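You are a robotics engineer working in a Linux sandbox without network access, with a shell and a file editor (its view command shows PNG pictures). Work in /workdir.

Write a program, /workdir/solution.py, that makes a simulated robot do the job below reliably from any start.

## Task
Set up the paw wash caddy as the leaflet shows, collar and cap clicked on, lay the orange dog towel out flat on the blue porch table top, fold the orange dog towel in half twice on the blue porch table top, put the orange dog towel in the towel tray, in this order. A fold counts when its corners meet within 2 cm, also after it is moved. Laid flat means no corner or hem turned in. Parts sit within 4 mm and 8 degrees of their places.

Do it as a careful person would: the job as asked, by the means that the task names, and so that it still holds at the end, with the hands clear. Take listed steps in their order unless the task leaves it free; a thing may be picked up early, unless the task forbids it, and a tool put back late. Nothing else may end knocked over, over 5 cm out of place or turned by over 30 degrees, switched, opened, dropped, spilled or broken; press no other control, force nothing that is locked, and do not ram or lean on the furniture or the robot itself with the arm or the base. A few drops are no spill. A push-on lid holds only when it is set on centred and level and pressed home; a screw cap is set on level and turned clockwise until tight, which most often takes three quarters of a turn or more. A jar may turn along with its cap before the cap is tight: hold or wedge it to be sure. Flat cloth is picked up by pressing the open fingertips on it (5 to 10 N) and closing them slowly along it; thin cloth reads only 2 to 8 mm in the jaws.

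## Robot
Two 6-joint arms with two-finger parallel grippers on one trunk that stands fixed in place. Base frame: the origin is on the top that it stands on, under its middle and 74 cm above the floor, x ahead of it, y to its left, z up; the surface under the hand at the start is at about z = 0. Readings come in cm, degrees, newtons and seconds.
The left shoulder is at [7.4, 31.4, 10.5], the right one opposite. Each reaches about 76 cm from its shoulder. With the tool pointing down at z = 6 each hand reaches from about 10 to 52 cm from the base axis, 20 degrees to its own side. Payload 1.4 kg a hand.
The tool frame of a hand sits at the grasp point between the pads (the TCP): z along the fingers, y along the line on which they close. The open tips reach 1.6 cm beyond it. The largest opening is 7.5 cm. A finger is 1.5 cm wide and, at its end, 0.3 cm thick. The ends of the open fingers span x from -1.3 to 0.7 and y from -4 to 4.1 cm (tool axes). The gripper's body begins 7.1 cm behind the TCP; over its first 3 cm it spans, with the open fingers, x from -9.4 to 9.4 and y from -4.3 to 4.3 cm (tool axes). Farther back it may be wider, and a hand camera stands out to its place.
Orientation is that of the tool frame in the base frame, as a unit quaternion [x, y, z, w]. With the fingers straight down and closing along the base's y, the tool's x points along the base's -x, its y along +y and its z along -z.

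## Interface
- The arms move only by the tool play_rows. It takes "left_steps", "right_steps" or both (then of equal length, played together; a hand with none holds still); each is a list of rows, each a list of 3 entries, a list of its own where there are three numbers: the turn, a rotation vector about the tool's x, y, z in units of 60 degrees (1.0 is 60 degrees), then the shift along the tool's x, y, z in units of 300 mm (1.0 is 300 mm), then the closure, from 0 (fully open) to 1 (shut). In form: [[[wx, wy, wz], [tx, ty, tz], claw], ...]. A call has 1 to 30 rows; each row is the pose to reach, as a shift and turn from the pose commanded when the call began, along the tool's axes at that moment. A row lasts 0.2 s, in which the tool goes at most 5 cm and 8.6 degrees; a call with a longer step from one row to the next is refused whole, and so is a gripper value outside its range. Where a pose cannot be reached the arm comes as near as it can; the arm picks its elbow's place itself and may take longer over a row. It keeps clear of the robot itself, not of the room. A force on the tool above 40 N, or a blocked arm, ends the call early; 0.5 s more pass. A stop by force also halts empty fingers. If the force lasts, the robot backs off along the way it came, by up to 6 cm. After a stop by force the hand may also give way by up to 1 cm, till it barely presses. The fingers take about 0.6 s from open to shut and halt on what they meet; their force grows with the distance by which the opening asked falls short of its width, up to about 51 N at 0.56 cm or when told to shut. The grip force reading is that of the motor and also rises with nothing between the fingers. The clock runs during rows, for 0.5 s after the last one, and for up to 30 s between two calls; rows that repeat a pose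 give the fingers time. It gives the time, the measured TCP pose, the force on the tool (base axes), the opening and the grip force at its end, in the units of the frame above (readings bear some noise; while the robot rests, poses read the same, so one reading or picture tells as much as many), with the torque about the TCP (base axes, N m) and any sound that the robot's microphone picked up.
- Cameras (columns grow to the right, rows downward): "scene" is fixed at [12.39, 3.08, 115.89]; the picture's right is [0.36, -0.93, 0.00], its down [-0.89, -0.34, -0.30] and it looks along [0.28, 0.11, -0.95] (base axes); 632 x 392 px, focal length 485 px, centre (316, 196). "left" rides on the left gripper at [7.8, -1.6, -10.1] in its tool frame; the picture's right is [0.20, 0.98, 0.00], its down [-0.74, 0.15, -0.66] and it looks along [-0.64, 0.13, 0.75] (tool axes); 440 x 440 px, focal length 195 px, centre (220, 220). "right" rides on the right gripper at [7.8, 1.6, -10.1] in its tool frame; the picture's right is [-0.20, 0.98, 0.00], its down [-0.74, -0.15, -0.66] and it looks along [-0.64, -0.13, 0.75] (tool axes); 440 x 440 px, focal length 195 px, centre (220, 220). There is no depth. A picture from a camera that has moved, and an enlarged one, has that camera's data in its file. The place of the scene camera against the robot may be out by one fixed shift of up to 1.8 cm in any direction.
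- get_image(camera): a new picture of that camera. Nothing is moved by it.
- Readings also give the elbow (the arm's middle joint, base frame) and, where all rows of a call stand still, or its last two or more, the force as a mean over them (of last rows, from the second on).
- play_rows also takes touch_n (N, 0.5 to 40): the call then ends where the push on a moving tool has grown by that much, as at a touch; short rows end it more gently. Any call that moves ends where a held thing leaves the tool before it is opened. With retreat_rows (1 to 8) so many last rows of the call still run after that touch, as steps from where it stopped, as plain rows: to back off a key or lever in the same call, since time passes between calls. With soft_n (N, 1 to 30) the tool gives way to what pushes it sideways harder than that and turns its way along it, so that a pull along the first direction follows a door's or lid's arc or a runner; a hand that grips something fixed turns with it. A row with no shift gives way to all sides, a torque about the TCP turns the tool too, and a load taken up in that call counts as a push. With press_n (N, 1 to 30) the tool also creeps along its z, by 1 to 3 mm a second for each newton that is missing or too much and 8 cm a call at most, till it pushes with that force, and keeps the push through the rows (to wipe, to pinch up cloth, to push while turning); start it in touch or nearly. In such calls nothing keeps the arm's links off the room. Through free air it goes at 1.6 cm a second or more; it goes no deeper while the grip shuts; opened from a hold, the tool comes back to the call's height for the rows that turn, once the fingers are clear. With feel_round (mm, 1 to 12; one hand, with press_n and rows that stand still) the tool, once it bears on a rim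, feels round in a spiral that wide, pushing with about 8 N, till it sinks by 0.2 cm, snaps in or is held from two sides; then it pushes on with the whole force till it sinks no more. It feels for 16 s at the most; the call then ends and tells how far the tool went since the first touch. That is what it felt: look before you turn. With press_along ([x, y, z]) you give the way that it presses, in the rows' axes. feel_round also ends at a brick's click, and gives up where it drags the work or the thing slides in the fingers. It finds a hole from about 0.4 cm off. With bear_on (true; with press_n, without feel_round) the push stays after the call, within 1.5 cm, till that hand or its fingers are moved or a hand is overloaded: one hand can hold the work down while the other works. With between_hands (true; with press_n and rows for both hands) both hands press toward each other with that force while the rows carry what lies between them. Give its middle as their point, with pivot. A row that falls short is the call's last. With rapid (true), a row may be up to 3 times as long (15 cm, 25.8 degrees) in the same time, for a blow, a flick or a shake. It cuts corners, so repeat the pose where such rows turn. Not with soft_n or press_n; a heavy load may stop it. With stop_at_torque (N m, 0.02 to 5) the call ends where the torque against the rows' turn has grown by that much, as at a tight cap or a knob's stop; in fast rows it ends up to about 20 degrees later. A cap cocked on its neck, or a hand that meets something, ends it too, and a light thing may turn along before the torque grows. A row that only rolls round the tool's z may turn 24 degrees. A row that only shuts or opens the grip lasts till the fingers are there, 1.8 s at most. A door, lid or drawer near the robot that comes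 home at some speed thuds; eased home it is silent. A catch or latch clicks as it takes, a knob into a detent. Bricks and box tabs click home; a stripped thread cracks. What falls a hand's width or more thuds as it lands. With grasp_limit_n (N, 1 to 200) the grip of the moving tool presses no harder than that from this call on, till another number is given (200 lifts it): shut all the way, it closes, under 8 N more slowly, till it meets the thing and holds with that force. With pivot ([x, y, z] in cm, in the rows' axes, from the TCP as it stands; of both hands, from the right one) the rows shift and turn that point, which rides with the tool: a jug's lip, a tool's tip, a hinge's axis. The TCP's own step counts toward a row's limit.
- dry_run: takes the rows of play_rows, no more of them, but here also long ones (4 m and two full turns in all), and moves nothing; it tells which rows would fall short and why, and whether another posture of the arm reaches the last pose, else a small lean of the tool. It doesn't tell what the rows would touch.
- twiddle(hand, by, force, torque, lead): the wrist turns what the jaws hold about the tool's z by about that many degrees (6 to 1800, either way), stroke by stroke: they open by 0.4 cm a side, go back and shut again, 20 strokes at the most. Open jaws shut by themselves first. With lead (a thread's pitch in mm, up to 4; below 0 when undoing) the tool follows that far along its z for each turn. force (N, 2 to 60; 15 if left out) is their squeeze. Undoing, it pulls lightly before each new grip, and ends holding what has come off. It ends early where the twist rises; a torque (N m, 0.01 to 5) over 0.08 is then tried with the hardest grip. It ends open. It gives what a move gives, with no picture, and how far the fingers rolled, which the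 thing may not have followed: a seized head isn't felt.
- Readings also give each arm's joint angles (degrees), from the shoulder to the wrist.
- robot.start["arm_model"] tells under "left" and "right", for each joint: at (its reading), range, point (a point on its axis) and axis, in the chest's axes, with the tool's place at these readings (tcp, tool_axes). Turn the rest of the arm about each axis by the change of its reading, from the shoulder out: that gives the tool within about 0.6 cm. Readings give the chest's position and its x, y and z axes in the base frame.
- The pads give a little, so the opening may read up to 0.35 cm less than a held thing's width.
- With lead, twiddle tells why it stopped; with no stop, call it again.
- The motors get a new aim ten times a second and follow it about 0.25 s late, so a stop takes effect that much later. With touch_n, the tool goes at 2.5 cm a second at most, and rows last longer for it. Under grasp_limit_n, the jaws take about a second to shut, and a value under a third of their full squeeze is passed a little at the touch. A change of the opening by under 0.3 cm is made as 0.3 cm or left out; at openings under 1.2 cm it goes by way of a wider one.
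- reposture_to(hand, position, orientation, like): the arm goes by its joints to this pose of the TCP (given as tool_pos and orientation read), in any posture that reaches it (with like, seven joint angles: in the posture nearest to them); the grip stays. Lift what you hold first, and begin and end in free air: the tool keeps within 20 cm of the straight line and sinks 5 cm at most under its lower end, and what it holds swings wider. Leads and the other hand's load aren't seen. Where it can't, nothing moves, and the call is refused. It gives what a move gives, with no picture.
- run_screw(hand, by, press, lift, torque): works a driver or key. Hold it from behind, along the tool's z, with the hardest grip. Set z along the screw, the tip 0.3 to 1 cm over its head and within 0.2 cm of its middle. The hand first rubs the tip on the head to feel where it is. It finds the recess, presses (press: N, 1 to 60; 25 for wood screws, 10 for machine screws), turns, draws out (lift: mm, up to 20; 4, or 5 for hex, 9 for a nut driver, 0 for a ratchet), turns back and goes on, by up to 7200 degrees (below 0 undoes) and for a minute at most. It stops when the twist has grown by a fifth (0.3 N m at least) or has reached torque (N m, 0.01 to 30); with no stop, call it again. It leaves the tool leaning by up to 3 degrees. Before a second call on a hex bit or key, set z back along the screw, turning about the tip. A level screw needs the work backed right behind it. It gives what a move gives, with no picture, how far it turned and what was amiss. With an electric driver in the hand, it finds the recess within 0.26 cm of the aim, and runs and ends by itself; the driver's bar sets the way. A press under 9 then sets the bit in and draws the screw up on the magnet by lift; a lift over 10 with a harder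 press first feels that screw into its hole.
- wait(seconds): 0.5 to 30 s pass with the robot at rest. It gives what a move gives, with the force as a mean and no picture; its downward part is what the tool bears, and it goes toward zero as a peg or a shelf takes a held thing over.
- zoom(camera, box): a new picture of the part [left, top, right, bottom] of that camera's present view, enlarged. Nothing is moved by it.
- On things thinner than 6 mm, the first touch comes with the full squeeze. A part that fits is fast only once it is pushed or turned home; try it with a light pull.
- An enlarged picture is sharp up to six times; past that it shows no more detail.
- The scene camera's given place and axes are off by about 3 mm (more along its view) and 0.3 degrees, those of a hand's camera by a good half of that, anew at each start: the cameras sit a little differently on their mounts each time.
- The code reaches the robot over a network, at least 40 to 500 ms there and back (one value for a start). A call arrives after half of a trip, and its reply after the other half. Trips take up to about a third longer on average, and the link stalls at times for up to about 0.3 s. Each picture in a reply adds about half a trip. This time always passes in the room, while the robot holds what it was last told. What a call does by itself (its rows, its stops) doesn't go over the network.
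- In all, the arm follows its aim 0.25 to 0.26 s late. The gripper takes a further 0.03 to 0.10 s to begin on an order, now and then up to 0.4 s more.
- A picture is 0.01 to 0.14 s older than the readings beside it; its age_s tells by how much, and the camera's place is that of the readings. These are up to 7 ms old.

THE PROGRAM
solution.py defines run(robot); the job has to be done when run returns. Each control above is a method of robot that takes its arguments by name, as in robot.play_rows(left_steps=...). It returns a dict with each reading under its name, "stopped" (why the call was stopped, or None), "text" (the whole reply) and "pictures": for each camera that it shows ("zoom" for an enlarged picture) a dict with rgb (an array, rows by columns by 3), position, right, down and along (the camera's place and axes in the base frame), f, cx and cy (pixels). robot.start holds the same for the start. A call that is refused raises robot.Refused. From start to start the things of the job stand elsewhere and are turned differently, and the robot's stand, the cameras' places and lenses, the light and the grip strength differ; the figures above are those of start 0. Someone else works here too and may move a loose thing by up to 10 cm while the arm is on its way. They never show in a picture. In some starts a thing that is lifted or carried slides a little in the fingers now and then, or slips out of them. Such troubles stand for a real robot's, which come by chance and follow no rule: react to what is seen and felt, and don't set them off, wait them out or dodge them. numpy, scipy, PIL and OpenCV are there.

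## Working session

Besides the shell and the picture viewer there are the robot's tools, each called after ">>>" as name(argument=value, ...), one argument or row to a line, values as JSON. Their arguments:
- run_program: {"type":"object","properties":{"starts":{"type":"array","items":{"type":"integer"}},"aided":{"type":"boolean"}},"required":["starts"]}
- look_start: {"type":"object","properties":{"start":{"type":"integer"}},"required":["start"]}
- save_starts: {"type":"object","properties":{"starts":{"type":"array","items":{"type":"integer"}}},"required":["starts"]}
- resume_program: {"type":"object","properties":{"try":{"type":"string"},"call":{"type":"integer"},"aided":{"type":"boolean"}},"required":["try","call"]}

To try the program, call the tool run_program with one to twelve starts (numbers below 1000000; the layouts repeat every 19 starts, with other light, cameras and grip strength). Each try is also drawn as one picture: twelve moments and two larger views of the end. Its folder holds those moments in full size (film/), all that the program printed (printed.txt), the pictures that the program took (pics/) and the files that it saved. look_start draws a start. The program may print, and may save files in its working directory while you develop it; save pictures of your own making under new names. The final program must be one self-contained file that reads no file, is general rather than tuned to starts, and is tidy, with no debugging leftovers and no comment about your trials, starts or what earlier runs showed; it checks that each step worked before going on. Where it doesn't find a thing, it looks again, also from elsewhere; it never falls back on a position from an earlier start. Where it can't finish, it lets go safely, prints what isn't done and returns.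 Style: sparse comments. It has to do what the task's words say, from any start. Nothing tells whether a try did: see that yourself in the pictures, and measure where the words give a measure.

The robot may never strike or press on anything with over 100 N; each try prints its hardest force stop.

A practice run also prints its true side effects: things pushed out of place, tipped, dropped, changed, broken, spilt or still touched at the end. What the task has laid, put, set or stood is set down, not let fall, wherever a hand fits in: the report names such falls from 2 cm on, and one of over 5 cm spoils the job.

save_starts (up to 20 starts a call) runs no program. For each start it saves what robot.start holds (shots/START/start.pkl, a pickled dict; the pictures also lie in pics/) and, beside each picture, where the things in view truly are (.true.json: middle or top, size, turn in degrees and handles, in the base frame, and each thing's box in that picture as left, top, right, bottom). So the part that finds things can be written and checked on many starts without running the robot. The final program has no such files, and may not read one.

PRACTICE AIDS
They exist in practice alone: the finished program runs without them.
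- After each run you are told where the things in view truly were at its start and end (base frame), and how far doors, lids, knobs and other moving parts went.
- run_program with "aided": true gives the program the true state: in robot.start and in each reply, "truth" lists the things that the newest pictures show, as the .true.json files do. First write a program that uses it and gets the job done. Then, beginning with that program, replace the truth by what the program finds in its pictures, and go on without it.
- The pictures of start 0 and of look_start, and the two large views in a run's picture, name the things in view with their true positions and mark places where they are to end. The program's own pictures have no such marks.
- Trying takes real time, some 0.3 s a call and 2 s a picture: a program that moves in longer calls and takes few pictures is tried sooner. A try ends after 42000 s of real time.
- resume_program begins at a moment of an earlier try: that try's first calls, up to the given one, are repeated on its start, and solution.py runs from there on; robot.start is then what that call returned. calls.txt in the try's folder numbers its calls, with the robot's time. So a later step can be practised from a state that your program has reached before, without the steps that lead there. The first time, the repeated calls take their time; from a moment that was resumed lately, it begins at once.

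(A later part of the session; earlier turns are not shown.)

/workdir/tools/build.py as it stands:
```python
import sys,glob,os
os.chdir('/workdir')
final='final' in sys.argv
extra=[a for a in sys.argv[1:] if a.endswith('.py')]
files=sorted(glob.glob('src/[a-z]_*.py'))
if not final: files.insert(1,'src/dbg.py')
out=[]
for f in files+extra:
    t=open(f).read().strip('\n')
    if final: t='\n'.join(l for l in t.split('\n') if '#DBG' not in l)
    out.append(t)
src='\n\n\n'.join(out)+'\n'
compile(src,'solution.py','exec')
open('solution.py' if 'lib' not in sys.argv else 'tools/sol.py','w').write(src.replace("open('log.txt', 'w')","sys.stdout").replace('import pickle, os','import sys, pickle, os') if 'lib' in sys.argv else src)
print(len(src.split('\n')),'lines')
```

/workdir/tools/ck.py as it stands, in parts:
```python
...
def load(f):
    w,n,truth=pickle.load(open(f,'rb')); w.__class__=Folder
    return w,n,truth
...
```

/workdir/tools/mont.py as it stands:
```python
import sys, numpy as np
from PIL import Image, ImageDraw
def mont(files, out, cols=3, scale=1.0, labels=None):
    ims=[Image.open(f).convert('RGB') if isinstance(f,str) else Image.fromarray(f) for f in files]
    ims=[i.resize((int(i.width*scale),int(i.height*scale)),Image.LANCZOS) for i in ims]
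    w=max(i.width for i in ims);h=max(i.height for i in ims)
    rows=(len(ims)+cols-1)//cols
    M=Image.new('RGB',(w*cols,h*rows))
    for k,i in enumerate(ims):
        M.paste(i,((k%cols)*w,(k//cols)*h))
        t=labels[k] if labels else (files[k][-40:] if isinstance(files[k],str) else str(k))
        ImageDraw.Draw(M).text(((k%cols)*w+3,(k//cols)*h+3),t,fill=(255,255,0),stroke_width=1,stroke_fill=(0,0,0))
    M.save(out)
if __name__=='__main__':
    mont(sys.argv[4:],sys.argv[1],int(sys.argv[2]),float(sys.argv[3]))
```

```bash
cd /workdir && cat tools/folds.py; python3 tools/folds.py 062 v 2>&1 | head -120
```

```text
import sys,re,glob,ast,numpy as np
np.set_printoptions(suppress=True,precision=1,floatmode='fixed',linewidth=200,sign=' ')
pat=sys.argv[1]; verbose=len(sys.argv)>2
for R in sorted(glob.glob(f'/workdir/runs/{pat}*')):
    order=None; print('==',R.split('/')[-1])
    for l in open(R+'/log.txt'):
        n=l[1:].split()[0]
        m=re.search(r'TOWEL (\w+) (\[\[.*\]\])',l)
        if m:
            c=np.array(ast.literal_eval(m.group(2))); st=m.group(1)
            if st=='flat':
                mid=c.mean(0); order=[int(np.argmax((c-mid)[:,:2]@d)) for d in ([-1,1],[1,1],[1,-1],[-1,-1])]; stage=0
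                continue
            if order is None: continue
            A,B,C,D=c[order][:,:2]
            if st=='half': stage=1
            if stage==0 and not verbose: continue
            if st in('shut','drag','down','again') and not verbose: continue
            P=np.array([A,B,C,D]); mx=np.linalg.norm(P[:,None]-P,axis=2).max()
            print(f'{n:>5} {st:8}','A-B',A-B,'D-C',D-C,*(('A-C',A-C,'B-C',B-C,'max %.2f'%mx) if mx<12 else ()))
        elif order is not None and re.search(r'true\?|FAILED the (corner|towel slip)' if not verbose else r'true\?|FAILED|\] grip|a_eff',l):
            print('        ',re.sub(r'(\d\.\d\d)\d+',r'\1',l.split('] ',1)[1].strip())[:120])
        if 'flat?' in l: order=None
== 062_start100
         grip 0.23 0.61
  404 shut     A-B [-25.5   1.5] D-C [-26.2   0.2]
  416 down     A-B [-2.0 -1.1] D-C [-1.0 -0.4]
  423 half     A-B [-0.1 -0.3] D-C [ 0.0 -0.3]
         true? 2 [0.45 0.01] [-0.74  0.38] beyond 0.83 ledge 0.45
         grip 0.46
  432 shut     A-B [-0.4  0.2] D-C [ 0.0 -0.3]
  434 drag     A-B [ 0.2 -1.2] D-C [ 0.1 -0.4]
         a 2.76 a_eff 4.11 b 4.88 0.44
  441 down     A-B [ 0.8 -1.3] D-C [ 0.1 -0.3] A-C [-1.2  1.1] B-C [-2.0  2.4] max 3.42
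  448 quarter  A-B [-0.6 -2.3] D-C [ 0.1 -0.3] A-C [-0.7 -1.2] B-C [-0.1  1.1] max 2.38
         true? 4 [-0.23 -0.64] beyond 0.68 ledge 1.8
         grip 0.97
  458 shut     A-B [-0.9 -0.2] D-C [ 0.5  0.9] A-C [ 0.3  1.5] B-C [ 1.2  1.7] max 2.08
  459 hang     A-B [-0.5  0.0] D-C [ 1.4  1.7] A-C [ 0.8  2.1] B-C [ 1.3  2.1] max 2.47
  463 down     A-B [-0.2  1.2] D-C [ 0.9 -1.0] A-C [ 1.9 -0.8] B-C [ 2.1 -2.0] max 2.90
  474 tray     A-B [-1.8  1.3] D-C [-1.3  0.7] A-C [-1.7  1.6] B-C [ 0.1  0.3] max 2.33
== 062_start101
         grip 0.25 0.23
  451 shut     A-B [-25.0  -1.0] D-C [-24.8   0.1]
  464 down     A-B [-2.5 -1.0] D-C [-1.6 -1.8]
  471 half     A-B [ 1.6 -0.2] D-C [ 1.8 -0.5]
         true? 2 [ 1.52 -0.93] [2.24 1.1 ] beyond 2.5 ledge 0.6
         FAILED the corners of the first fold do not meet
         grip 0.41 0.23
  517 shut     A-B [-25.1  -0.5] D-C [-25.0  -0.3]
  529 down     A-B [-1.7 -1.2] D-C [-2.6 -0.2]
  536 half     A-B [ 0.4 -0.7] D-C [-1.3 -0.5]
         true? 2 [ 0.13 -0.42] [-0.67  0.52] beyond 0.85 ledge 0.45
         grip 0.51
  545 shut     A-B [ 0.9 -0.6] D-C [-1.0 -0.5]
  547 drag     A-B [ 0.8 -1.4] D-C [-0.9 -0.4]
         a 2.90 a_eff 3.16 b 4.71 0.46
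  554 down     A-B [ 1.6 -1.7] D-C [-0.7 -0.4] A-C [-0.9  1.2] B-C [-2.5  2.9] max 3.83
  561 quarter  A-B [-0.6 -2.3] D-C [-0.7 -0.5] A-C [-1.1 -1.5] B-C [-0.5  0.8] max 2.38
         true? 4 [ 0.26 -1.52] beyond 1.54 ledge 2.46
         FAILED the corners of the second fold do not meet
         grip 0.32 0.25
  639 shut     A-B [-25.8   0.2] D-C [-25.2  -1.5]
  651 down     A-B [-2.0 -0.3] D-C [-1.3 -1.0]
  658 half     A-B [-0.4 -0.8] D-C [-0.1 -0.9]
         true? 2 [-0.08 -0.34] [-0.05 -0.43] beyond 0.43 ledge 0.99
         grip 0.53
  667 shut     A-B [ 1.4 -0.3] D-C [-0.1 -0.9]
  669 drag     A-B [ 1.2 -0.7] D-C [-0.1 -0.9]
         a 2.88 a_eff 2.75 b 4.70 0.48
  676 down     A-B [ 1.3 -0.7] D-C [ 0.1 -0.8] A-C [-0.2  1.0] B-C [-1.5  1.7] max 2.97
  683 quarter  A-B [-0.2 -1.9] D-C [ 0.1 -0.8] A-C [-0.4 -1.7] B-C [-0.2  0.2] max 1.91
         true? 4 [-0.68 -1.44] beyond 1.6 ledge 2.1
         grip 0.99
  693 shut     A-B [ 0.0  0.0] D-C [ 1.1  0.9] A-C [ 0.8  1.3] B-C [ 0.8  1.3] max 1.53
  694 hang     A-B [ 0.5  0.2] D-C [ 1.0  0.6] A-C [ 0.4  1.0] B-C [-0.1  0.8] max 1.17
  698 down     A-B [-0.3  0.6] D-C [-0.3 -0.5] A-C [ 1.4 -0.6] B-C [ 1.7 -1.2] max 2.12
  709 tray     A-B [-1.9  1.6] D-C [-1.2 -1.0] A-C [-1.5  0.1] B-C [ 0.4 -1.5] max 2.48
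== 062_start102
         grip 0.4 0.29
  405 shut     A-B [-25.2  -0.3] D-C [-25.3   0.4]
  417 down     A-B [-1.4 -1.5] D-C [-1.4 -0.8]
  424 half     A-B [ 0.3 -1.1] D-C [ 0.1 -0.5]
         true? 2 [-0.11  0.1 ] [1.1  0.89] beyond 1.42 ledge 1.05
         FAILED the corners of the first fold do not meet
         grip 0.42 0.17
         FAILED the fingers missed the towel
         grip 0.29 0.27
  471 shut     A-B [-24.6  -0.4] D-C [-25.6   0.5]
  484 down     A-B [-1.4 -1.3] D-C [-1.4 -0.3]
  491 half     A-B [-0.5 -0.2] D-C [-0.2 -0.1]
         true? 2 [-0.56  0.39] [-0.25  0.9 ] beyond 0.93 ledge 1.05
         grip 0.48
  500 shut     A-B [-0.7 -0.2] D-C [-0.1  0.1]
  502 drag     A-B [ 0.3 -2.2] D-C [-0.1  0.1]
         a 2.79 a_eff 3.37 b 4.75 0.45
  509 down     A-B [-0.2  0.2] D-C [-0.1  0.1] A-C [-1.1  1.6] B-C [-0.9  1.4] max 1.94
  516 quarter  A-B [-0.4 -2.2] D-C [-0.1  0.1] A-C [-1.0 -0.9] B-C [-0.6  1.3] max 2.24
         true? 4 [ 0.1  -1.05] beyond 1.06 ledge 3.27
         FAILED the corners of the second fold do not meet
         grip 0.45 0.17
         FAILED the fingers missed the towel
         grip 0.42 0.18
         FAILED the fingers missed the towel
         grip 0.25 0.18
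         FAILED the fingers missed the towel
         grip 0.3 0.16
         FAILED the fingers missed the towel
         grip 0.27 0.3
  671 shut     A-B [-24.3  -1.6] D-C [-25.2   0.0]
  683 down     A-B [-2.6 -1.2] D-C [-0.9  0.0]
  690 half     A-B [-0.1 -0.7] D-C [-0.1  0.1]
         true? 2 [ 1.64 -0.18] [0.23 0.53] beyond 1.65 ledge 0.9
         grip 0.55
  699 shut     A-B [ 1.4 -1.3] D-C [-0.2  0.2]
  701 drag     A-B [ 0.7 -0.3] D-C [-0.2  0.2]
         a 2.78 a_eff 2.42 b 4.62 0.47
  709 down     A-B [ 0.7 -0.7] D-C [-0.1  0.1] A-C [-0.4  1.6] B-C [-1.1  2.3] max 2.55
  716 quarter  A-B [ 0.5 -1.5] D-C [-0.1  0.1] A-C [-0.4 -0.2] B-C [-0.9  1.3] max 1.58
         true? 4 [-0.71  0.36] beyond 0.8 ledge 2.07
         grip 1.2
  726 shut     A-B [ 0.4 -0.6] D-C [ 1.0 -0.3] A-C [ 0.9  0.3] B-C [ 0.5  0.9] max 1.30
  727 hang     A-B [ 1.0 -0.3] D-C [ 0.8  0.2] A-C [ 0.4  0.6] B-C [-0.6  0.9] max 1.57
  731 down     A-B [-0.9  0.0] D-C [ 1.7 -3.1] A-C [ 2.4 -2.6] B-C [ 3.3 -2.6] max 4.20
  742 tray     A-B [-1.5  0.9] D-C [ 1.4 -4.1] A-C [ 1.0 -3.5] B-C [ 2.5 -4.4] max 5.06
== 062_start103
         grip 0.4 0.23
  406 shut     A-B [-24.7  -0.3] D-C [-25.0   1.5]
         FAILED the towel slipped out of the fingers
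         grip 0.49 0.46
         grip 0.4 0.49
         grip 0.26 0.26
  467 shut     A-B [-25.2   1.0] D-C [-24.9   0.3]
  480 down     A-B [-3.0  0.1] D-C [-1.0 -0.5]
  487 half     A-B [-0.4 -0.7] D-C [ 0.0 -0.2]
         true? 2 [-1.03 -0.62] [-0.91  0.52] beyond 1.2 ledge 1.2
         grip 0.43
  496 shut     A-B [ 1.5 -0.5] D-C [ 0.0 -0.2]
  498 drag     A-B [ 1.5 -0.2] D-C [ 0.0 -0.2]
         a 2.82 a_eff 2.33 b 4.85 0.43
  506 down     A-B [ 1.9 -1.2] D-C [-0.1 -0.3] A-C [ 0.4  0.8] B-C [-1.5  2.0] max 2.69
  513 quarter  A-B [ 0.9 -1.5] D-C [ 0.0 -0.3] A-C [ 0.7 -0.6] B-C [-0.2  0.9] max 1.75
         true? 4 [ 0.65 -0.63] beyond 0.9 ledge 2.85
```

```bash
cd /workdir && ls runs/062_start109 | head -80; grep -h "dog towel" -r runs/062_start109/*.txt | head -5; ls runs/062_start109/pics | wc -l; df -h /workdir | tail -1
```

```text
calls.txt
ck_both_359.pkl
ck_failed_310.pkl
ck_flat_431.pkl
ck_half_464.pkl
ck_quarter_490.pkl
ck_spread_365.pkl
ck_spread_382.pkl
ck_spread_399.pkl
ck_spread_415.pkl
d0006_mark.jpg
d0008_mark.jpg
d0010_mark.jpg
d0012_mark.jpg
d0014_mark.jpg
d0016_mark.jpg
d0018_mark.jpg
d0020_mark.jpg
d0022_mark.jpg
d0024_mark.jpg
d0026_mark.jpg
d0028_mark.jpg
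d0047_see_washer.jpg
d0053_see_washer.jpg
d0055_gripped_washer.jpg
d0057_held_washer.jpg
d0059_held_washer.jpg
d0060_caddy.jpg
d0062_held_washer.jpg
d0063_caddy.jpg
d0065_held_washer.jpg
d0066_caddy.jpg
d0068_held_washer.jpg
d0069_caddy.jpg
d0071_held_washer.jpg
d0072_caddy.jpg
d0075_held_washer.jpg
d0077_held_washer.jpg
d0080_seated_washer.jpg
d0082_see_liner.jpg
d0088_see_liner.jpg
d0090_gripped_liner.jpg
d0092_held_liner.jpg
d0094_held_liner.jpg
d0095_base.jpg
d0097_held_liner.jpg
d0098_base.jpg
d0100_held_liner.jpg
d0101_base.jpg
d0104_held_liner.jpg
d0106_held_liner.jpg
d0109_seated_liner.jpg
d0111_see_collar.jpg
d0117_see_collar.jpg
d0119_see_collar.jpg
d0121_gripped_collar.jpg
d0123_held_collar.jpg
d0125_held_collar.jpg
d0126_base.jpg
d0128_held_collar.jpg
d0129_base.jpg
d0131_held_collar.jpg
d0132_base.jpg
d0134_held_collar.jpg
d0135_base.jpg
d0137_held_collar.jpg
d0138_base.jpg
d0141_held_collar.jpg
d0143_held_collar.jpg
d0149_seated_collar.jpg
d0151_see_soap.jpg
d0157_see_soap.jpg
d0159_gripped_soap.jpg
d0161_held_soap.jpg
d0163_held_soap.jpg
d0164_caddy.jpg
d0166_held_soap.jpg
d0167_caddy.jpg
d0169_held_soap.jpg
d0170_caddy.jpg
464
/dev/vda        252G  7.3G   74G   9% /
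```

```bash
cd /workdir && python3 tools/folds.py 062 v 2>&1 | grep -E "==|quarter|tray|hang" | head -80; ls runs/062_start109 | grep -v "^d0"; python3 - <<'E'
import pickle,sys
sys.path.insert(0,'/workdir/tools')
import ck
x=ck.load('062_start109/ck_quarter_490.pkl') if hasattr(ck,'load') else None
print(type(x))
E
cat tools/ck.py
```

```text
== 062_start100
  448 quarter  A-B [-0.6 -2.3] D-C [ 0.1 -0.3] A-C [-0.7 -1.2] B-C [-0.1  1.1] max 2.38
  459 hang     A-B [-0.5  0.0] D-C [ 1.4  1.7] A-C [ 0.8  2.1] B-C [ 1.3  2.1] max 2.47
  474 tray     A-B [-1.8  1.3] D-C [-1.3  0.7] A-C [-1.7  1.6] B-C [ 0.1  0.3] max 2.33
== 062_start101
  561 quarter  A-B [-0.6 -2.3] D-C [-0.7 -0.5] A-C [-1.1 -1.5] B-C [-0.5  0.8] max 2.38
  683 quarter  A-B [-0.2 -1.9] D-C [ 0.1 -0.8] A-C [-0.4 -1.7] B-C [-0.2  0.2] max 1.91
  694 hang     A-B [ 0.5  0.2] D-C [ 1.0  0.6] A-C [ 0.4  1.0] B-C [-0.1  0.8] max 1.17
  709 tray     A-B [-1.9  1.6] D-C [-1.2 -1.0] A-C [-1.5  0.1] B-C [ 0.4 -1.5] max 2.48
== 062_start102
  516 quarter  A-B [-0.4 -2.2] D-C [-0.1  0.1] A-C [-1.0 -0.9] B-C [-0.6  1.3] max 2.24
  716 quarter  A-B [ 0.5 -1.5] D-C [-0.1  0.1] A-C [-0.4 -0.2] B-C [-0.9  1.3] max 1.58
  727 hang     A-B [ 1.0 -0.3] D-C [ 0.8  0.2] A-C [ 0.4  0.6] B-C [-0.6  0.9] max 1.57
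  742 tray     A-B [-1.5  0.9] D-C [ 1.4 -4.1] A-C [ 1.0 -3.5] B-C [ 2.5 -4.4] max 5.06
== 062_start103
  513 quarter  A-B [ 0.9 -1.5] D-C [ 0.0 -0.3] A-C [ 0.7 -0.6] B-C [-0.2  0.9] max 1.75
  755 quarter  A-B [ 0.3 -2.1] D-C [ 0.0 -0.7] A-C [-0.3 -2.0] B-C [-0.6  0.1] max 2.12
  997 quarter  A-B [-1.1 -3.7] D-C [-0.1 -0.8] A-C [-1.1 -3.8] B-C [ 0.0 -0.1] max 3.96
 1358 quarter  A-B [-0.8 -2.3] D-C [-0.4 -0.5] A-C [-1.2 -1.5] B-C [-0.4  0.8] max 2.44
 1369 hang     A-B [ 0.2 -0.1] D-C [-0.5 -0.3] A-C [-1.3 -0.3] B-C [-1.5 -0.2] max 1.51
 1384 tray     A-B [-2.4  2.0] D-C [-0.6  0.8] A-C [-1.1  1.8] B-C [ 1.3 -0.2] max 3.12
== 062_start104
calls.txt
ck_both_359.pkl
ck_failed_310.pkl
ck_flat_431.pkl
ck_half_464.pkl
ck_quarter_490.pkl
ck_spread_365.pkl
ck_spread_382.pkl
ck_spread_399.pkl
ck_spread_415.pkl
film
film.png
log.txt
pics
printed.txt
solution.py
import sys, types, pickle, json, glob, os
sys.path.insert(0,'/workdir/tools')
import sol
from sol import *
from PIL import Image
m=types.ModuleType('<run_path>'); m.__dict__.update(vars(sol)); sys.modules['<run_path>']=m
def load(f):
    w,n,truth=pickle.load(open(f,'rb')); w.__class__=Folder
    return w,n,truth
def pic(f):
    d=json.load(open(f[:-4]+'.json'))
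    return d,np.array(Image.open(f).convert('RGB'))
def pics(run):
    calls=[int(l.split()[0]) for l in open(run+'/calls.txt') if l[0].isdigit() and l.split()[3] in('zoom','get_image')]
    files=sorted(glob.glob(run+'/pics/*.png'),key=lambda f:int(os.path.basename(f).split('_')[0]))
    files=[f for f in files if int(os.path.basename(f).split('_')[0])>0]
    return calls,files
def view_of(f,T):
    d,rgb=pic(f); d['rgb']=rgb
    return View.of(d).at(T)Traceback (most recent call last):
  File "<stdin>", line 4, in <module>
  File "/workdir/tools/ck.py", line 8, in load
    w,n,truth=pickle.load(open(f,'rb')); w.__class__=Folder
                          ~~~~^^^^^^^^
FileNotFoundError: [Errno 2] No such file or directory: '062_start109/ck_quarter_490.pkl'
```

```bash
cd /workdir && ls runs/062_start109/pics | tail -5; python3 - <<'E'
import json,glob
f=sorted(glob.glob('/workdir/shots/0/**/*.true.json',recursive=True))
for x in f[:3]:
    d=json.load(open(x))
    for t in (d if isinstance(d,list) else d.get('things',[])):
        if 'towel' in t['name']: print(x,t)
E
```

```text
562_scene.png
564_right.json
564_right.png
566_zoom.json
566_zoom.png
/workdir/shots/0/pics/000_left.true.json {'name': 'orange dog towel', 'centre': [43.2, -6.3, 2.2], 'corners': [[32.2, -20.8, 0.3], [55.0, -4.7, 0.3], [51.8, 2.5, 3.3], [35.9, 0.1, 0.5]], 'top_z': 6.3, 'own_corners': [[46.9, -9.4, 0.3], [55.0, -4.7, 0.3], [47.7, -6.1, 3.4], [32.2, -20.8, 0.3]], 'lies_open': 0.28}
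/workdir/shots/0/pics/000_left.true.json {'name': 'towel tray', 'centre': [40.0, -35.0, 1.5], 'size': [20.0, 28.0, 3.0], 'yaw': -90.0, 'tilt': 0, 'foot_top_z': [0.0, 3.0]}
/workdir/shots/0/pics/000_right.true.json {'name': 'orange dog towel', 'centre': [43.2, -6.3, 2.2], 'corners': [[32.2, -20.8, 0.3], [55.0, -4.7, 0.3], [51.8, 2.5, 3.3], [35.9, 0.1, 0.5]], 'top_z': 6.3, 'own_corners': [[46.9, -9.4, 0.3], [55.0, -4.7, 0.3], [47.7, -6.1, 3.4], [32.2, -20.8, 0.3]], 'lies_open': 0.28, 'box': [307, 0, 440, 201]}
/workdir/shots/0/pics/000_right.true.json {'name': 'towel tray', 'centre': [40.0, -35.0, 1.5], 'size': [20.0, 28.0, 3.0], 'yaw': -90.0, 'tilt': 0, 'foot_top_z': [0.0, 3.0], 'box': [0, 0, 265, 240]}
/workdir/shots/0/pics/000_scene.true.json {'name': 'orange dog towel', 'centre': [43.2, -6.3, 2.2], 'corners': [[32.2, -20.8, 0.3], [55.0, -4.7, 0.3], [51.8, 2.5, 3.3], [35.9, 0.1, 0.5]], 'top_z': 6.3, 'own_corners': [[46.9, -9.4, 0.3], [55.0, -4.7, 0.3], [47.7, -6.1, 3.4], [32.2, -20.8, 0.3]], 'lies_open': 0.28, 'box': [367, 191, 452, 307]}
/workdir/shots/0/pics/000_scene.true.json {'name': 'towel tray', 'centre': [40.0, -35.0, 1.5], 'size': [20.0, 28.0, 3.0], 'yaw': -90.0, 'tilt': 0, 'foot_top_z': [0.0, 3.0], 'box': [460, 226, 548, 367]}
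```

```bash
cd /workdir && python3 tools/folds.py 062 v 2>&1 | grep -E "==|quarter|tray|hang" | tail -40; cat /tmp/t19.py 2>/dev/null | head -30; ls runs/062_start109/ | grep -E "shut|down|side|tray|quarter"
```

```text
== 062_start100
  448 quarter  A-B [-0.6 -2.3] D-C [ 0.1 -0.3] A-C [-0.7 -1.2] B-C [-0.1  1.1] max 2.38
  459 hang     A-B [-0.5  0.0] D-C [ 1.4  1.7] A-C [ 0.8  2.1] B-C [ 1.3  2.1] max 2.47
  474 tray     A-B [-1.8  1.3] D-C [-1.3  0.7] A-C [-1.7  1.6] B-C [ 0.1  0.3] max 2.33
== 062_start101
  561 quarter  A-B [-0.6 -2.3] D-C [-0.7 -0.5] A-C [-1.1 -1.5] B-C [-0.5  0.8] max 2.38
  683 quarter  A-B [-0.2 -1.9] D-C [ 0.1 -0.8] A-C [-0.4 -1.7] B-C [-0.2  0.2] max 1.91
  694 hang     A-B [ 0.5  0.2] D-C [ 1.0  0.6] A-C [ 0.4  1.0] B-C [-0.1  0.8] max 1.17
  709 tray     A-B [-1.9  1.6] D-C [-1.2 -1.0] A-C [-1.5  0.1] B-C [ 0.4 -1.5] max 2.48
== 062_start102
  516 quarter  A-B [-0.4 -2.2] D-C [-0.1  0.1] A-C [-1.0 -0.9] B-C [-0.6  1.3] max 2.24
  716 quarter  A-B [ 0.5 -1.5] D-C [-0.1  0.1] A-C [-0.4 -0.2] B-C [-0.9  1.3] max 1.58
  727 hang     A-B [ 1.0 -0.3] D-C [ 0.8  0.2] A-C [ 0.4  0.6] B-C [-0.6  0.9] max 1.57
  742 tray     A-B [-1.5  0.9] D-C [ 1.4 -4.1] A-C [ 1.0 -3.5] B-C [ 2.5 -4.4] max 5.06
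== 062_start103
  513 quarter  A-B [ 0.9 -1.5] D-C [ 0.0 -0.3] A-C [ 0.7 -0.6] B-C [-0.2  0.9] max 1.75
  755 quarter  A-B [ 0.3 -2.1] D-C [ 0.0 -0.7] A-C [-0.3 -2.0] B-C [-0.6  0.1] max 2.12
  997 quarter  A-B [-1.1 -3.7] D-C [-0.1 -0.8] A-C [-1.1 -3.8] B-C [ 0.0 -0.1] max 3.96
 1358 quarter  A-B [-0.8 -2.3] D-C [-0.4 -0.5] A-C [-1.2 -1.5] B-C [-0.4  0.8] max 2.44
 1369 hang     A-B [ 0.2 -0.1] D-C [-0.5 -0.3] A-C [-1.3 -0.3] B-C [-1.5 -0.2] max 1.51
 1384 tray     A-B [-2.4  2.0] D-C [-0.6  0.8] A-C [-1.1  1.8] B-C [ 1.3 -0.2] max 3.12
== 062_start104
import sys,re,glob; sys.path.insert(0,'tools')
import cv2,numpy as np
out=[]
for s in (100,101,102,103,107,109):
    R=f'runs/062_start{s}'
    for tag in ('quarter','tray'):
        f=sorted(glob.glob(f'{R}/d*_towel_{tag}.jpg'))[-1]; n=int(f.split('/d')[-1][:4])
        P=sorted(glob.glob(f'{R}/pics/*_zoom.*g'))
        im=cv2.imread(f).astype(int); red=((im[...,2]>1.8*im[...,1])&(im[...,2]>2.3*im[...,0])&(im[...,2]>70)).astype(np.uint8)
        k,lab,st,cen=cv2.connectedComponentsWithStats(red); j=1+st[1:,4].argmax(); x,y,w,h=st[j,:4]; r=int(max(w,h)*0.6); cx,cy=x+w//2,y+h//2
        c=cv2.copyMakeBorder(cv2.imread(f),r,r,r,r,0)[cy:cy+2*r,cx:cx+2*r]
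        c=cv2.resize(c,(420,420),interpolation=cv2.INTER_CUBIC); c=np.clip(c*1.35,0,255).astype(np.uint8); cv2.putText(c,f'{s} {tag}',(5,15),0,0.5,(0,255,255)); out.append(c)
cv2.imwrite('v/a.png',np.vstack([np.hstack(out[i:i+4]) for i in (0,4,8)]))
ck_quarter_490.pkl
d0443_shut_left.jpg
d0444_shut_right.jpg
d0456_down_left.jpg
d0457_down_right.jpg
d0473_shut_left.jpg
d0483_down_left.jpg
d0490_towel_quarter.jpg
d0500_shut_right.jpg
d0502_side.jpg
d0505_down_right.jpg
d0516_towel_tray.jpg
```

```bash
cd /workdir && python3 tools/folds.py 062 v 2>&1 | tail -8; for s in 107 109; do python3 tools/folds.py 062_start$s v 2>&1 | grep -E "==|quarter|tray|hang" | tail -4; done; python3 tools/mont.py v/a.png 4 0.9 runs/062_start109/d0{473_shut_left,483_down_left,490_towel_quarter,500_shut_right,502_side,505_down_right,516_towel_tray}.jpg
```

```text
 1373 down     A-B [-0.6  1.0] D-C [ 0.7 -0.2] A-C [ 1.3  0.5] B-C [ 1.9 -0.5] max 1.96
 1384 tray     A-B [-2.4  2.0] D-C [-0.6  0.8] A-C [-1.1  1.8] B-C [ 1.3 -0.2] max 3.12
== 062_start104
Traceback (most recent call last):
  File "/workdir/tools/folds.py", line 7, in <module>
    n=l[1:].split()[0]
      ~~~~~~~~~~~~~^^^
IndexError: list index out of range
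== 062_start107
 1108 quarter  A-B [ 0.0 -2.0] D-C [ 0.0 -0.6] A-C [-0.9 -2.0] B-C [-0.9  0.0] max 2.19
 1119 hang     A-B [ 0.5  0.4] D-C [ 2.1  2.1] A-C [ 0.9  2.0] B-C [ 0.4  1.6] max 2.97
 1134 tray     A-B [-2.0  1.4] D-C [-0.8 -1.1] A-C [-1.5  0.2] B-C [ 0.5 -1.2] max 2.44
== 062_start109
  490 quarter  A-B [ 1.1 -1.0] D-C [-0.3 -0.7] A-C [ 0.7 -0.7] B-C [-0.4  0.3] max 1.49
  501 hang     A-B [ 1.9 -0.1] D-C [ 0.7  0.7] A-C [ 1.4  0.0] B-C [-0.5  0.1] max 1.90
  516 tray     A-B [-0.2 -0.4] D-C [-1.7  0.8] A-C [-1.1 -0.8] B-C [-0.9 -0.4] max 1.88
```

View /workdir/v/a.png

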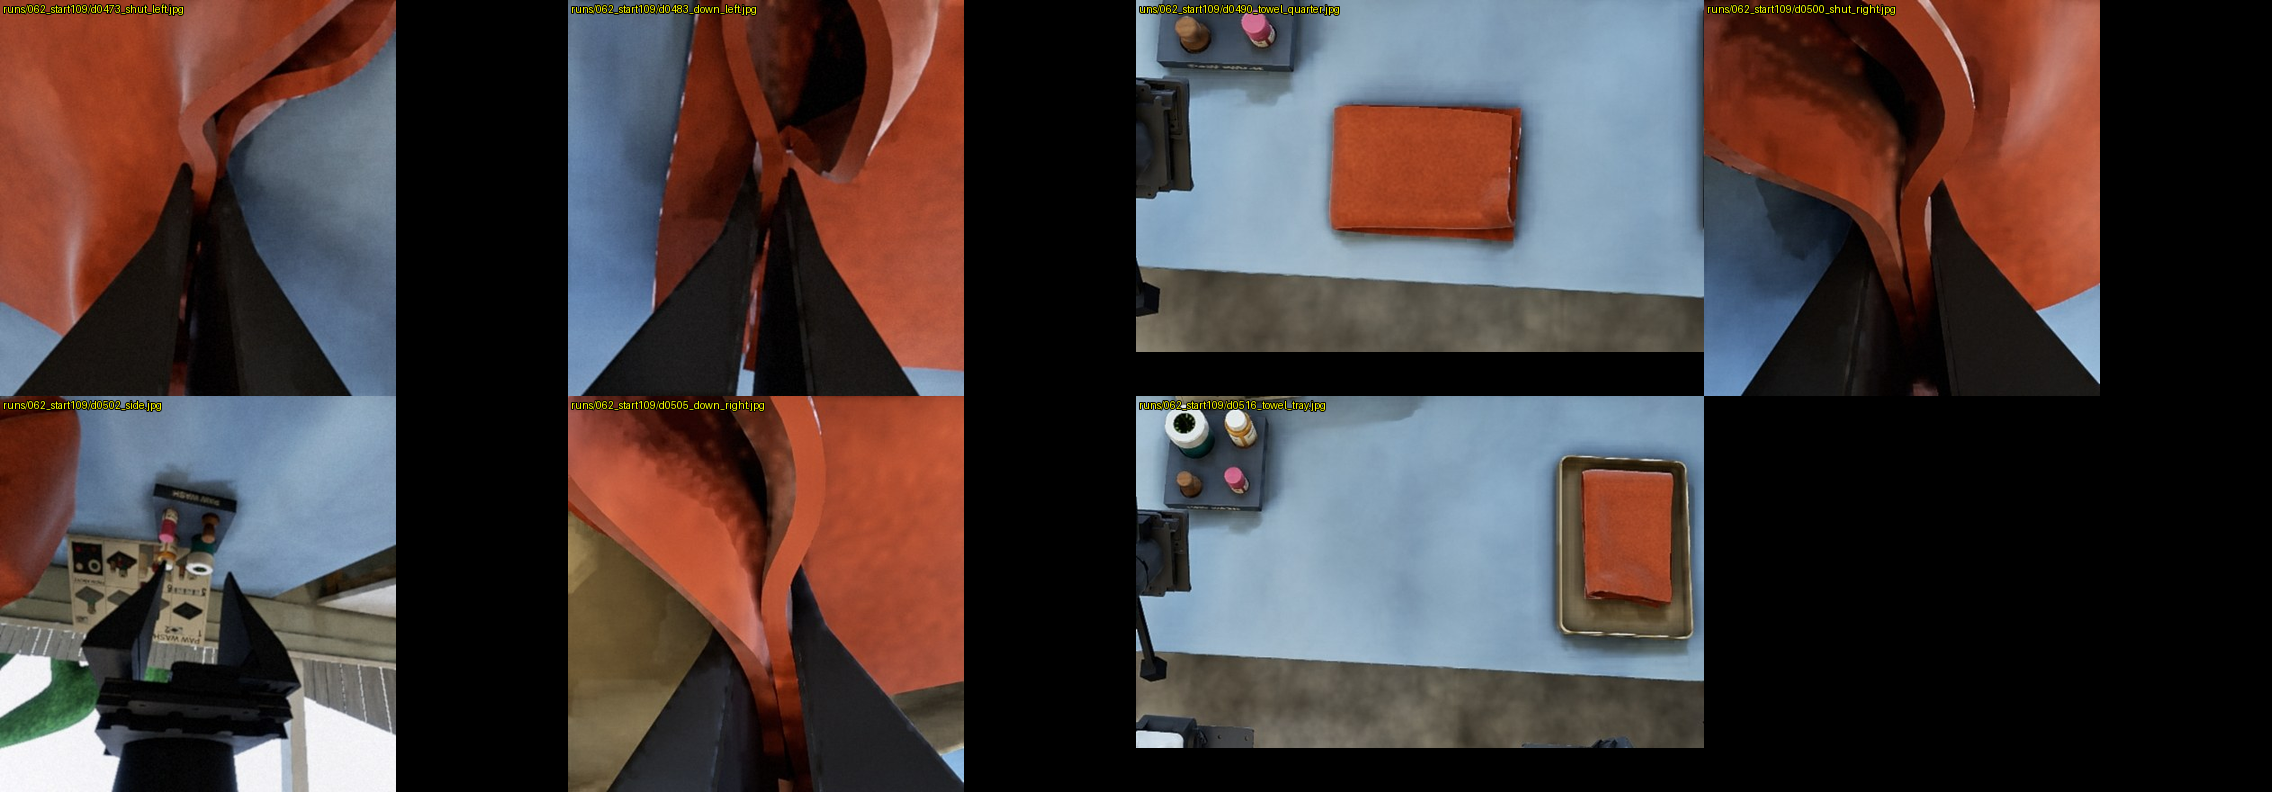

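```bash
cd /workdir && sed -i 's/n=l\[1:\].split()\[0\]/n=(l[1:].split() or [""])[0]/' tools/folds.py && cat > /tmp/exp.py <<'E'
def run(robot):
    import time
    t=time.time()
    for k in range(6): robot.get_image(camera='scene')
    print('wall', round(t%10000,1), round(time.time()%10000,1))
E
python3 tools/build.py /tmp/exp.py
```

```text
2677 lines
```

>>> resume_program(
  try="062_start100",
  call=3,
  aided=true,
)

```text
start 100: the program ran to its end; ended at 9 s after 6 calls; force stops 0; side effects: none; picture: runs/063_start100/film.png
truly, at the start (base frame, cm): paw washer middle [45.1, 16.4, 4.1], turned 170.0 degrees; paw soap middle [25.8, 9.4, 5.0], turned -90.0 degrees; paw balm stick middle [34.1, 25.6, 3.8], turned -173.0 degrees; mud brush middle [22.5, 56.5, 3.5], turned 172.0 degrees; bristle liner middle [36.5, 13.9, 4.5], turned 174.0 degrees; splash collar middle [41.2, 45.6, 1.4], turned -108.0 degrees; balm cap middle [27.9, 33.3, 1.1], turned 99.0 degrees; orange dog towel middle [41.3, 0.7, 2.2], its own corners [[44.5, -2.1, 0.6], [53.6, 2.4, 0.3], [45.4, -0.1, 3.0], [29.4, -13.2, 1.2]], 28% lying open; blue porch table top top [52.5, 0.0, 0.0], turned -180.0 degrees; tray top [35.0, -35.0, 0.4], turned -90.0 degrees; paw wash caddy middle [45.0, 29.5, 1.5], turned -90.0 degrees; towel tray middle [35.0, -35.0, 1.5], turned -90.0 degrees; leaflet middle [69.8, 22.8, 13.3], turned -75.0 degrees
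truly, at the end (base frame, cm): paw washer middle [45.1, 16.4, 4.1], turned 170.0 degrees; paw soap middle [25.8, 9.4, 5.0], turned -90.0 degrees; paw balm stick middle [34.1, 25.6, 3.8], turned -173.0 degrees; mud brush middle [22.5, 56.5, 3.5], turned 172.0 degrees; bristle liner middle [36.5, 13.9, 4.5], turned 174.0 degrees; splash collar middle [41.2, 45.6, 1.4], turned -108.0 degrees; balm cap middle [27.9, 33.3, 1.1], turned 99.0 degrees; orange dog towel middle [41.3, 0.7, 2.2], its own corners [[44.5, -2.1, 0.6], [53.6, 2.4, 0.3], [45.4, -0.1, 3.0], [29.4, -13.2, 1.2]], 28% lying open; blue porch table top top [52.5, 0.0, 0.0], turned -180.0 degrees; tray top [35.0, -35.0, 0.4], turned -90.0 degrees; towel tray middle [35.0, -35.0, 1.5], turned -90.0 degrees; paw wash caddy middle [45.0, 29.5, 1.5], turned -90.0 degrees
wall 7000.6 7004.7
```

>>> resume_program(
  try="062_start101",
  call=3,
  aided=true,
)

```text
start 101: the program ran to its end; ended at 6 s after 6 calls; force stops 0; side effects: none; picture: runs/064_start101/film.png
truly, at the start (base frame, cm): paw washer middle [28.8, 6.8, 4.1], turned 82.0 degrees; paw soap middle [32.3, 22.9, 5.0], turned -176.0 degrees; paw balm stick middle [28.1, 36.0, 3.8], turned -41.0 degrees; mud brush middle [37.9, 56.8, 3.5], turned 138.0 degrees; bristle liner middle [44.8, 17.1, 4.5], turned 93.0 degrees; splash collar middle [31.0, 44.6, 1.4], turned -93.0 degrees; balm cap middle [44.1, 45.2, 1.1], turned 156.0 degrees; orange dog towel middle [43.7, -0.2, 2.2], its own corners [[48.7, -1.5, 0.3], [53.8, 6.9, 0.3], [49.3, 1.4, 2.0], [39.4, -17.4, 0.4]], 28% lying open; blue porch table top top [57.5, 0.0, 0.0], turned -180.0 degrees; tray top [40.0, -35.0, 0.4], turned -90.0 degrees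; towel tray middle [40.0, -35.0, 1.5], turned -90.0 degrees; paw wash caddy middle [50.0, 29.5, 1.5], turned -90.0 degrees
truly, at the end (base frame, cm): paw washer middle [28.8, 6.8, 4.1], turned 82.0 degrees; paw soap middle [32.3, 22.9, 5.0], turned -176.0 degrees; paw balm stick middle [28.1, 36.0, 3.8], turned -41.0 degrees; mud brush middle [37.9, 56.8, 3.5], turned 138.0 degrees; bristle liner middle [44.8, 17.1, 4.5], turned 93.0 degrees; splash collar middle [31.0, 44.6, 1.4], turned -93.0 degrees; balm cap middle [44.1, 45.2, 1.1], turned 156.0 degrees; orange dog towel middle [43.7, -0.2, 2.2], its own corners [[48.7, -1.5, 0.3], [53.8, 6.9, 0.3], [49.3, 1.4, 2.0], [39.4, -17.4, 0.4]], 28% lying open; blue porch table top top [57.5, 0.0, 0.0], turned -180.0 degrees; tray top [40.0, -35.0, 0.4], turned -90.0 degrees; towel tray middle [40.0, -35.0, 1.5], turned -90.0 degrees
wall 7025.3 7027.9
```

```bash
python3 -c "import time; print(time.time()%10000)"
```

```text
7033.003311157227
```

```bash
cd /workdir && cat tools/ed.py tools/smoke.py; grep -n "" runs/062_start109/log.txt | sed -n '/TOWEL flat/,$p' | grep -v travel | cut -c1-210 | head -90
```

```text
def sub(p,*pairs):
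    if isinstance(pairs[0],str): pairs=[pairs]
    p='/workdir/src/'+p
    s=open(p).read()
    for a,b in pairs:
        assert s.count(a)==1,(p,a,s.count(a))
        s=s.replace(a,b)
    open(p,'w').write(s)
def cut(p,start,end,new):
    p='/workdir/src/'+p
    s=open(p).read()
    assert s.count(start)==1,(start,s.count(start))
    a=s.index(start); b=s.index(end,a) if end else len(s)
    open(p,'w').write(s[:a]+new+s[b:])
import sys; sys.path.insert(0,'/workdir/tools')
from ck import *
import time
os.chdir('/tmp')
sol.dbg_img=lambda *a:None; sol.dbg_keep=lambda *a:None
class Fake(Folder):
    cloth=0.45
    def call(self,name,**a):
        sol._STATE['reply']={'left_gripper_force':0,'right_gripper_force':0}
        for arm in self.arms:
            rows=a.get(arm.side+'_steps')
            if rows:
                last=np.eye(4)
                for r in rows:
                    T=frame(np.array(r[1])*30,turn(np.radians(np.array(r[0])*60))); d=gap(last,T); last=T
                    assert d[0]<5 and d[1]<8.6,d
                    assert 0<=r[2]<=1
            arm.q=arm.aim.copy(); arm.opening=max(self.cloth,OPEN*(1-arm.claw))
        return {'stopped':None}
    def look(self,arm=None,at=None,pad=0):
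        v=self.cameras['scene' if arm is None else arm.side].at(self.survey.scene() if arm is None else arm.camera())
        h,w=v.rgb.shape[:2]
        X=v.on_plane(np.stack(np.meshgrid(np.arange(w),np.arange(h)),-1),0.3)
        (x0,x1),(y0,y1)=self.rect()
        m=(X[...,0]>x0)&(X[...,0]<x1)&(X[...,1]>y0)&(X[...,1]<y1)
        return View(np.uint8(np.where(m[...,None],[170,65,30],[130,155,180])),v.T,v.f,v.c)
def fake(f):
    w=load(f)[0]; w.__class__=Fake; w.tables={}; w.home=vec(22,-1,0); w.edge=19.5; w.posts['towel']=(37,0,32,5.5)
    w.rect=lambda:((24,51.3),(-21.7,19.7)); w.evidence(); return w
375:[431 t=685 r=1354] TOWEL flat [[27.2, 19.4, 0.5], [53.2, 17.9, 0.3], [52.8, -21.8, 0.3], [25.5, -22.1, 0.3]] top 1.3
378:[435 t=696 r=1363] corner left [27.6  19.53] [-0.36 -0.12] tip [27.97 17.32  1.61]
379:[437 t=696 r=1365] corner right [ 25.78 -21.91] [-0.33  0.03] tip [ 26.42 -19.48   1.78]
380:[440 t=701 r=1369] pressed [-0.24  0.11  1.29 13.1 ] [-0.19  0.    1.16  9.6 ]
381:[441 t=704 r=1381] shut [-0.78  0.24  0.37  0.42 25.6 ] [-0.88 -0.43  0.3   0.33 57.1 ]
382:[442 t=706 r=1387] grip 0.28 0.28
383:[442 t=706 r=1387] holds [2.16 2.3 ] [2.21 2.4 ]
384:[444 t=706 r=1391] TOWEL shut [[29.3, 19.4, 0.2], [53.4, 18.0, 0.3], [52.4, -22.5, 0.3], [26.9, -21.7, 1.7]] top 1.9
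385:[446 t=711 r=1404] corner left [37.39 18.82] [ 1.08 -0.13] tip [21.18 17.24 12.59]
386:[447 t=711 r=1406] corner right [ 36.09 -22.56] [ 0.4  -0.27] tip [ 20.2  -19.8   12.91]
387:[449 t=715 r=1418] corner left [38.47 18.69] [-0.45 -0.04] tip [32.67 16.09  8.65]
388:[450 t=715 r=1420] corner right [ 36.49 -22.83] [0.3  0.22] tip [ 31.7  -20.97   8.95]
389:[452 t=718 r=1429] corner left [38.02 18.65] [-0.38  0.03] tip [35.54 15.91  3.6 ]
390:[453 t=718 r=1432] corner right [ 36.79 -22.61] [-0.36  0.  ] tip [ 35.32 -21.09   3.85]
391:[454 t=720 r=1437] placed [ 0.12 -0.   -0.43] [-0.36 -0.11 -0.53]
392:[455 t=721 r=1440] placed [ 0.13 -0.01 -0.32] [-0.53 -0.11 -0.29]
393:[457 t=721 r=1442] TOWEL down [[35.9, 17.7, 0.9], [38.0, 18.5, 0.8], [37.2, -22.3, 0.3], [35.9, -22.6, 2.4]] top 2.6
396:[463 t=740 r=1483] towel [[37.5, 17.5, 1.0], [37.2, 18.6, 0.5], [35.5, -22.7, 0.4], [35.2, -23.3, 1.3]] open 0.5 top 2.2
397:[464 t=740 r=1484] TOWEL half [[37.5, 17.5, 1.0], [37.2, 18.6, 0.5], [35.5, -22.7, 0.4], [35.2, -23.3, 1.3]] top 2.2
398:[464 t=740 r=1484]    A-B [ 0.3 -1.1] D-C [-0.3 -0.6]
399:[464 t=740 r=1484] folded? [[25.4, 18.7], [37.4, 18.7], [35.5, -23.5], [21.9, -21.9]] [-0.67 -1.64  0.8   0.01] 1.011 ledge 1.2
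400:[464 t=740 r=1484] true? 2 [-0.26  0.01] [-0.94 -0.15] beyond 0.96 ledge 1.2
402:[467 t=744 r=1488] corner left [37.38 18.7 ] [-0.23  0.02] tip [32.34 18.31  6.54]
403:[470 t=748 r=1496] pressed [-0.3   0.13  0.74 11.  ]
404:[471 t=752 r=1510] shut [-0.36 -0.19  0.6   0.47 30.8 ]
405:[472 t=753 r=1515] grip 0.47
406:[472 t=753 r=1515] holds [2.89 4.8 ]
407:[473 t=753 r=1517] TOWEL shut [[37.3, 17.0, 1.9], [35.8, 17.4, 1.5], [35.5, -22.7, 0.4], [35.3, -23.3, 1.3]] top 2.9
408:[475 t=757 r=1531] corner None [36.79 -3.04] [ 2.22 -1.07] tip None
409:[475 t=757 r=1531] TOWEL drag [[38.8, 36.1, 3.8], [37.4, 36.0, 4.2], [38.9, -3.5, 0.4], [38.7, -4.1, 1.4]] top 4.4
410:[475 t=757 r=1531] a 2.887829242386402 a_eff 2.494989095198882 b 4.80413542731058 0.45
411:[477 t=762 r=1547] corner left [39.01 -4.11] [-0.42 -0.38] tip [33.5   9.88 14.48]
412:[479 t=765 r=1558] corner left [38.59 -4.49] [0.12 0.31] tip [33.12  0.29  6.92]
413:[481 t=768 r=1569] placed [ 0.22 -0.4  -0.19]
414:[482 t=769 r=1572] placed [ 0.1  -0.28 -0.2 ]
415:[483 t=769 r=1574] TOWEL down [[39.4, -3.1, 3.7], [37.0, -1.9, 4.4], [39.0, -3.7, 0.4], [38.8, -4.3, 1.4]] top 4.9
418:[489 t=779 r=1593] towel [[39.7, -4.3, 1.9], [38.6, -3.3, 2.2], [39.0, -3.6, 0.3], [38.7, -4.3, 1.1]] open 0.26 top 4.2
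419:[490 t=779 r=1594] TOWEL quarter [[39.7, -4.3, 1.9], [38.6, -3.3, 2.2], [39.0, -3.6, 0.3], [38.7, -4.3, 1.1]] top 4.2
420:[490 t=779 r=1594]    A-B [ 1.1 -1. ] D-C [-0.3 -0.7] B-C [-0.4  0.3] A-D [1. 0.] max 1.49
421:[490 t=779 r=1594] folded? [[25.5, 16.2], [39.1, 16.7], [39.7, -4.1], [25.3, -3.8]] [-0.7  -0.03  0.06  0.76] 1.041 ledge 1.5
422:[490 t=779 r=1594] true? 4 [1.01 0.08] beyond 1.01 ledge 1.5
423:[491 t=779 r=1595] moved? tray 0.99
425:[494 t=785 r=1599] corner right [39.71 -4.1 ] [-0.8  -0.02] tip [35.04 -2.07  6.25]
426:[497 t=789 r=1608] pressed [-0.05 -0.12  1.43 11.2 ]
427:[498 t=792 r=1623] shut [ 0.01 -0.1   1.13  0.93 57.1 ]
428:[499 t=793 r=1631] grip 0.9
429:[499 t=793 r=1631] holds [5.59 4.55]
430:[500 t=793 r=1633] TOWEL shut [[39.4, -0.6, 3.0], [38.1, -0.1, 5.6], [37.7, -0.7, 2.0], [38.4, 0.0, 1.7]] top 5.6
431:[501 t=798 r=1654] TOWEL hang [[39.1, 8.1, 24.8], [37.2, 8.2, 27.3], [37.7, 8.1, 23.5], [38.4, 8.8, 23.5]] top 27.3
432:[501 t=798 r=1654] opening 0.88
433:[504 t=811 r=1717] opening 0.85
434:[505 t=811 r=1719] TOWEL down [[34.7, -41.6, 3.8], [35.3, -41.1, 7.1], [34.3, -40.1, 3.4], [35.1, -40.7, 2.5]] top 7.1
439:[515 t=828 r=1742] towel [[31.3, -42.2, 1.3], [31.5, -41.8, 2.5], [32.4, -41.4, 0.7], [30.7, -40.6, 0.7]] open 0.27 top 5.1
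440:[515 t=828 r=1742] stowed? 1.0 304.4025 [[31.9, -27.5], [54.5, -29.1], [53.5, -44.0], [30.8, -42.3]]
441:[516 t=828 r=1743] TOWEL tray [[31.3, -42.2, 1.3], [31.5, -41.8, 2.5], [32.4, -41.4, 0.7], [30.7, -40.6, 0.7]] top 5.1
442:[516 t=828 r=1743]    A-B [-0.2 -0.4] D-C [-1.7  0.8] B-C [-0.9 -0.4] A-D [ 0.6 -1.6] max 1.88
```

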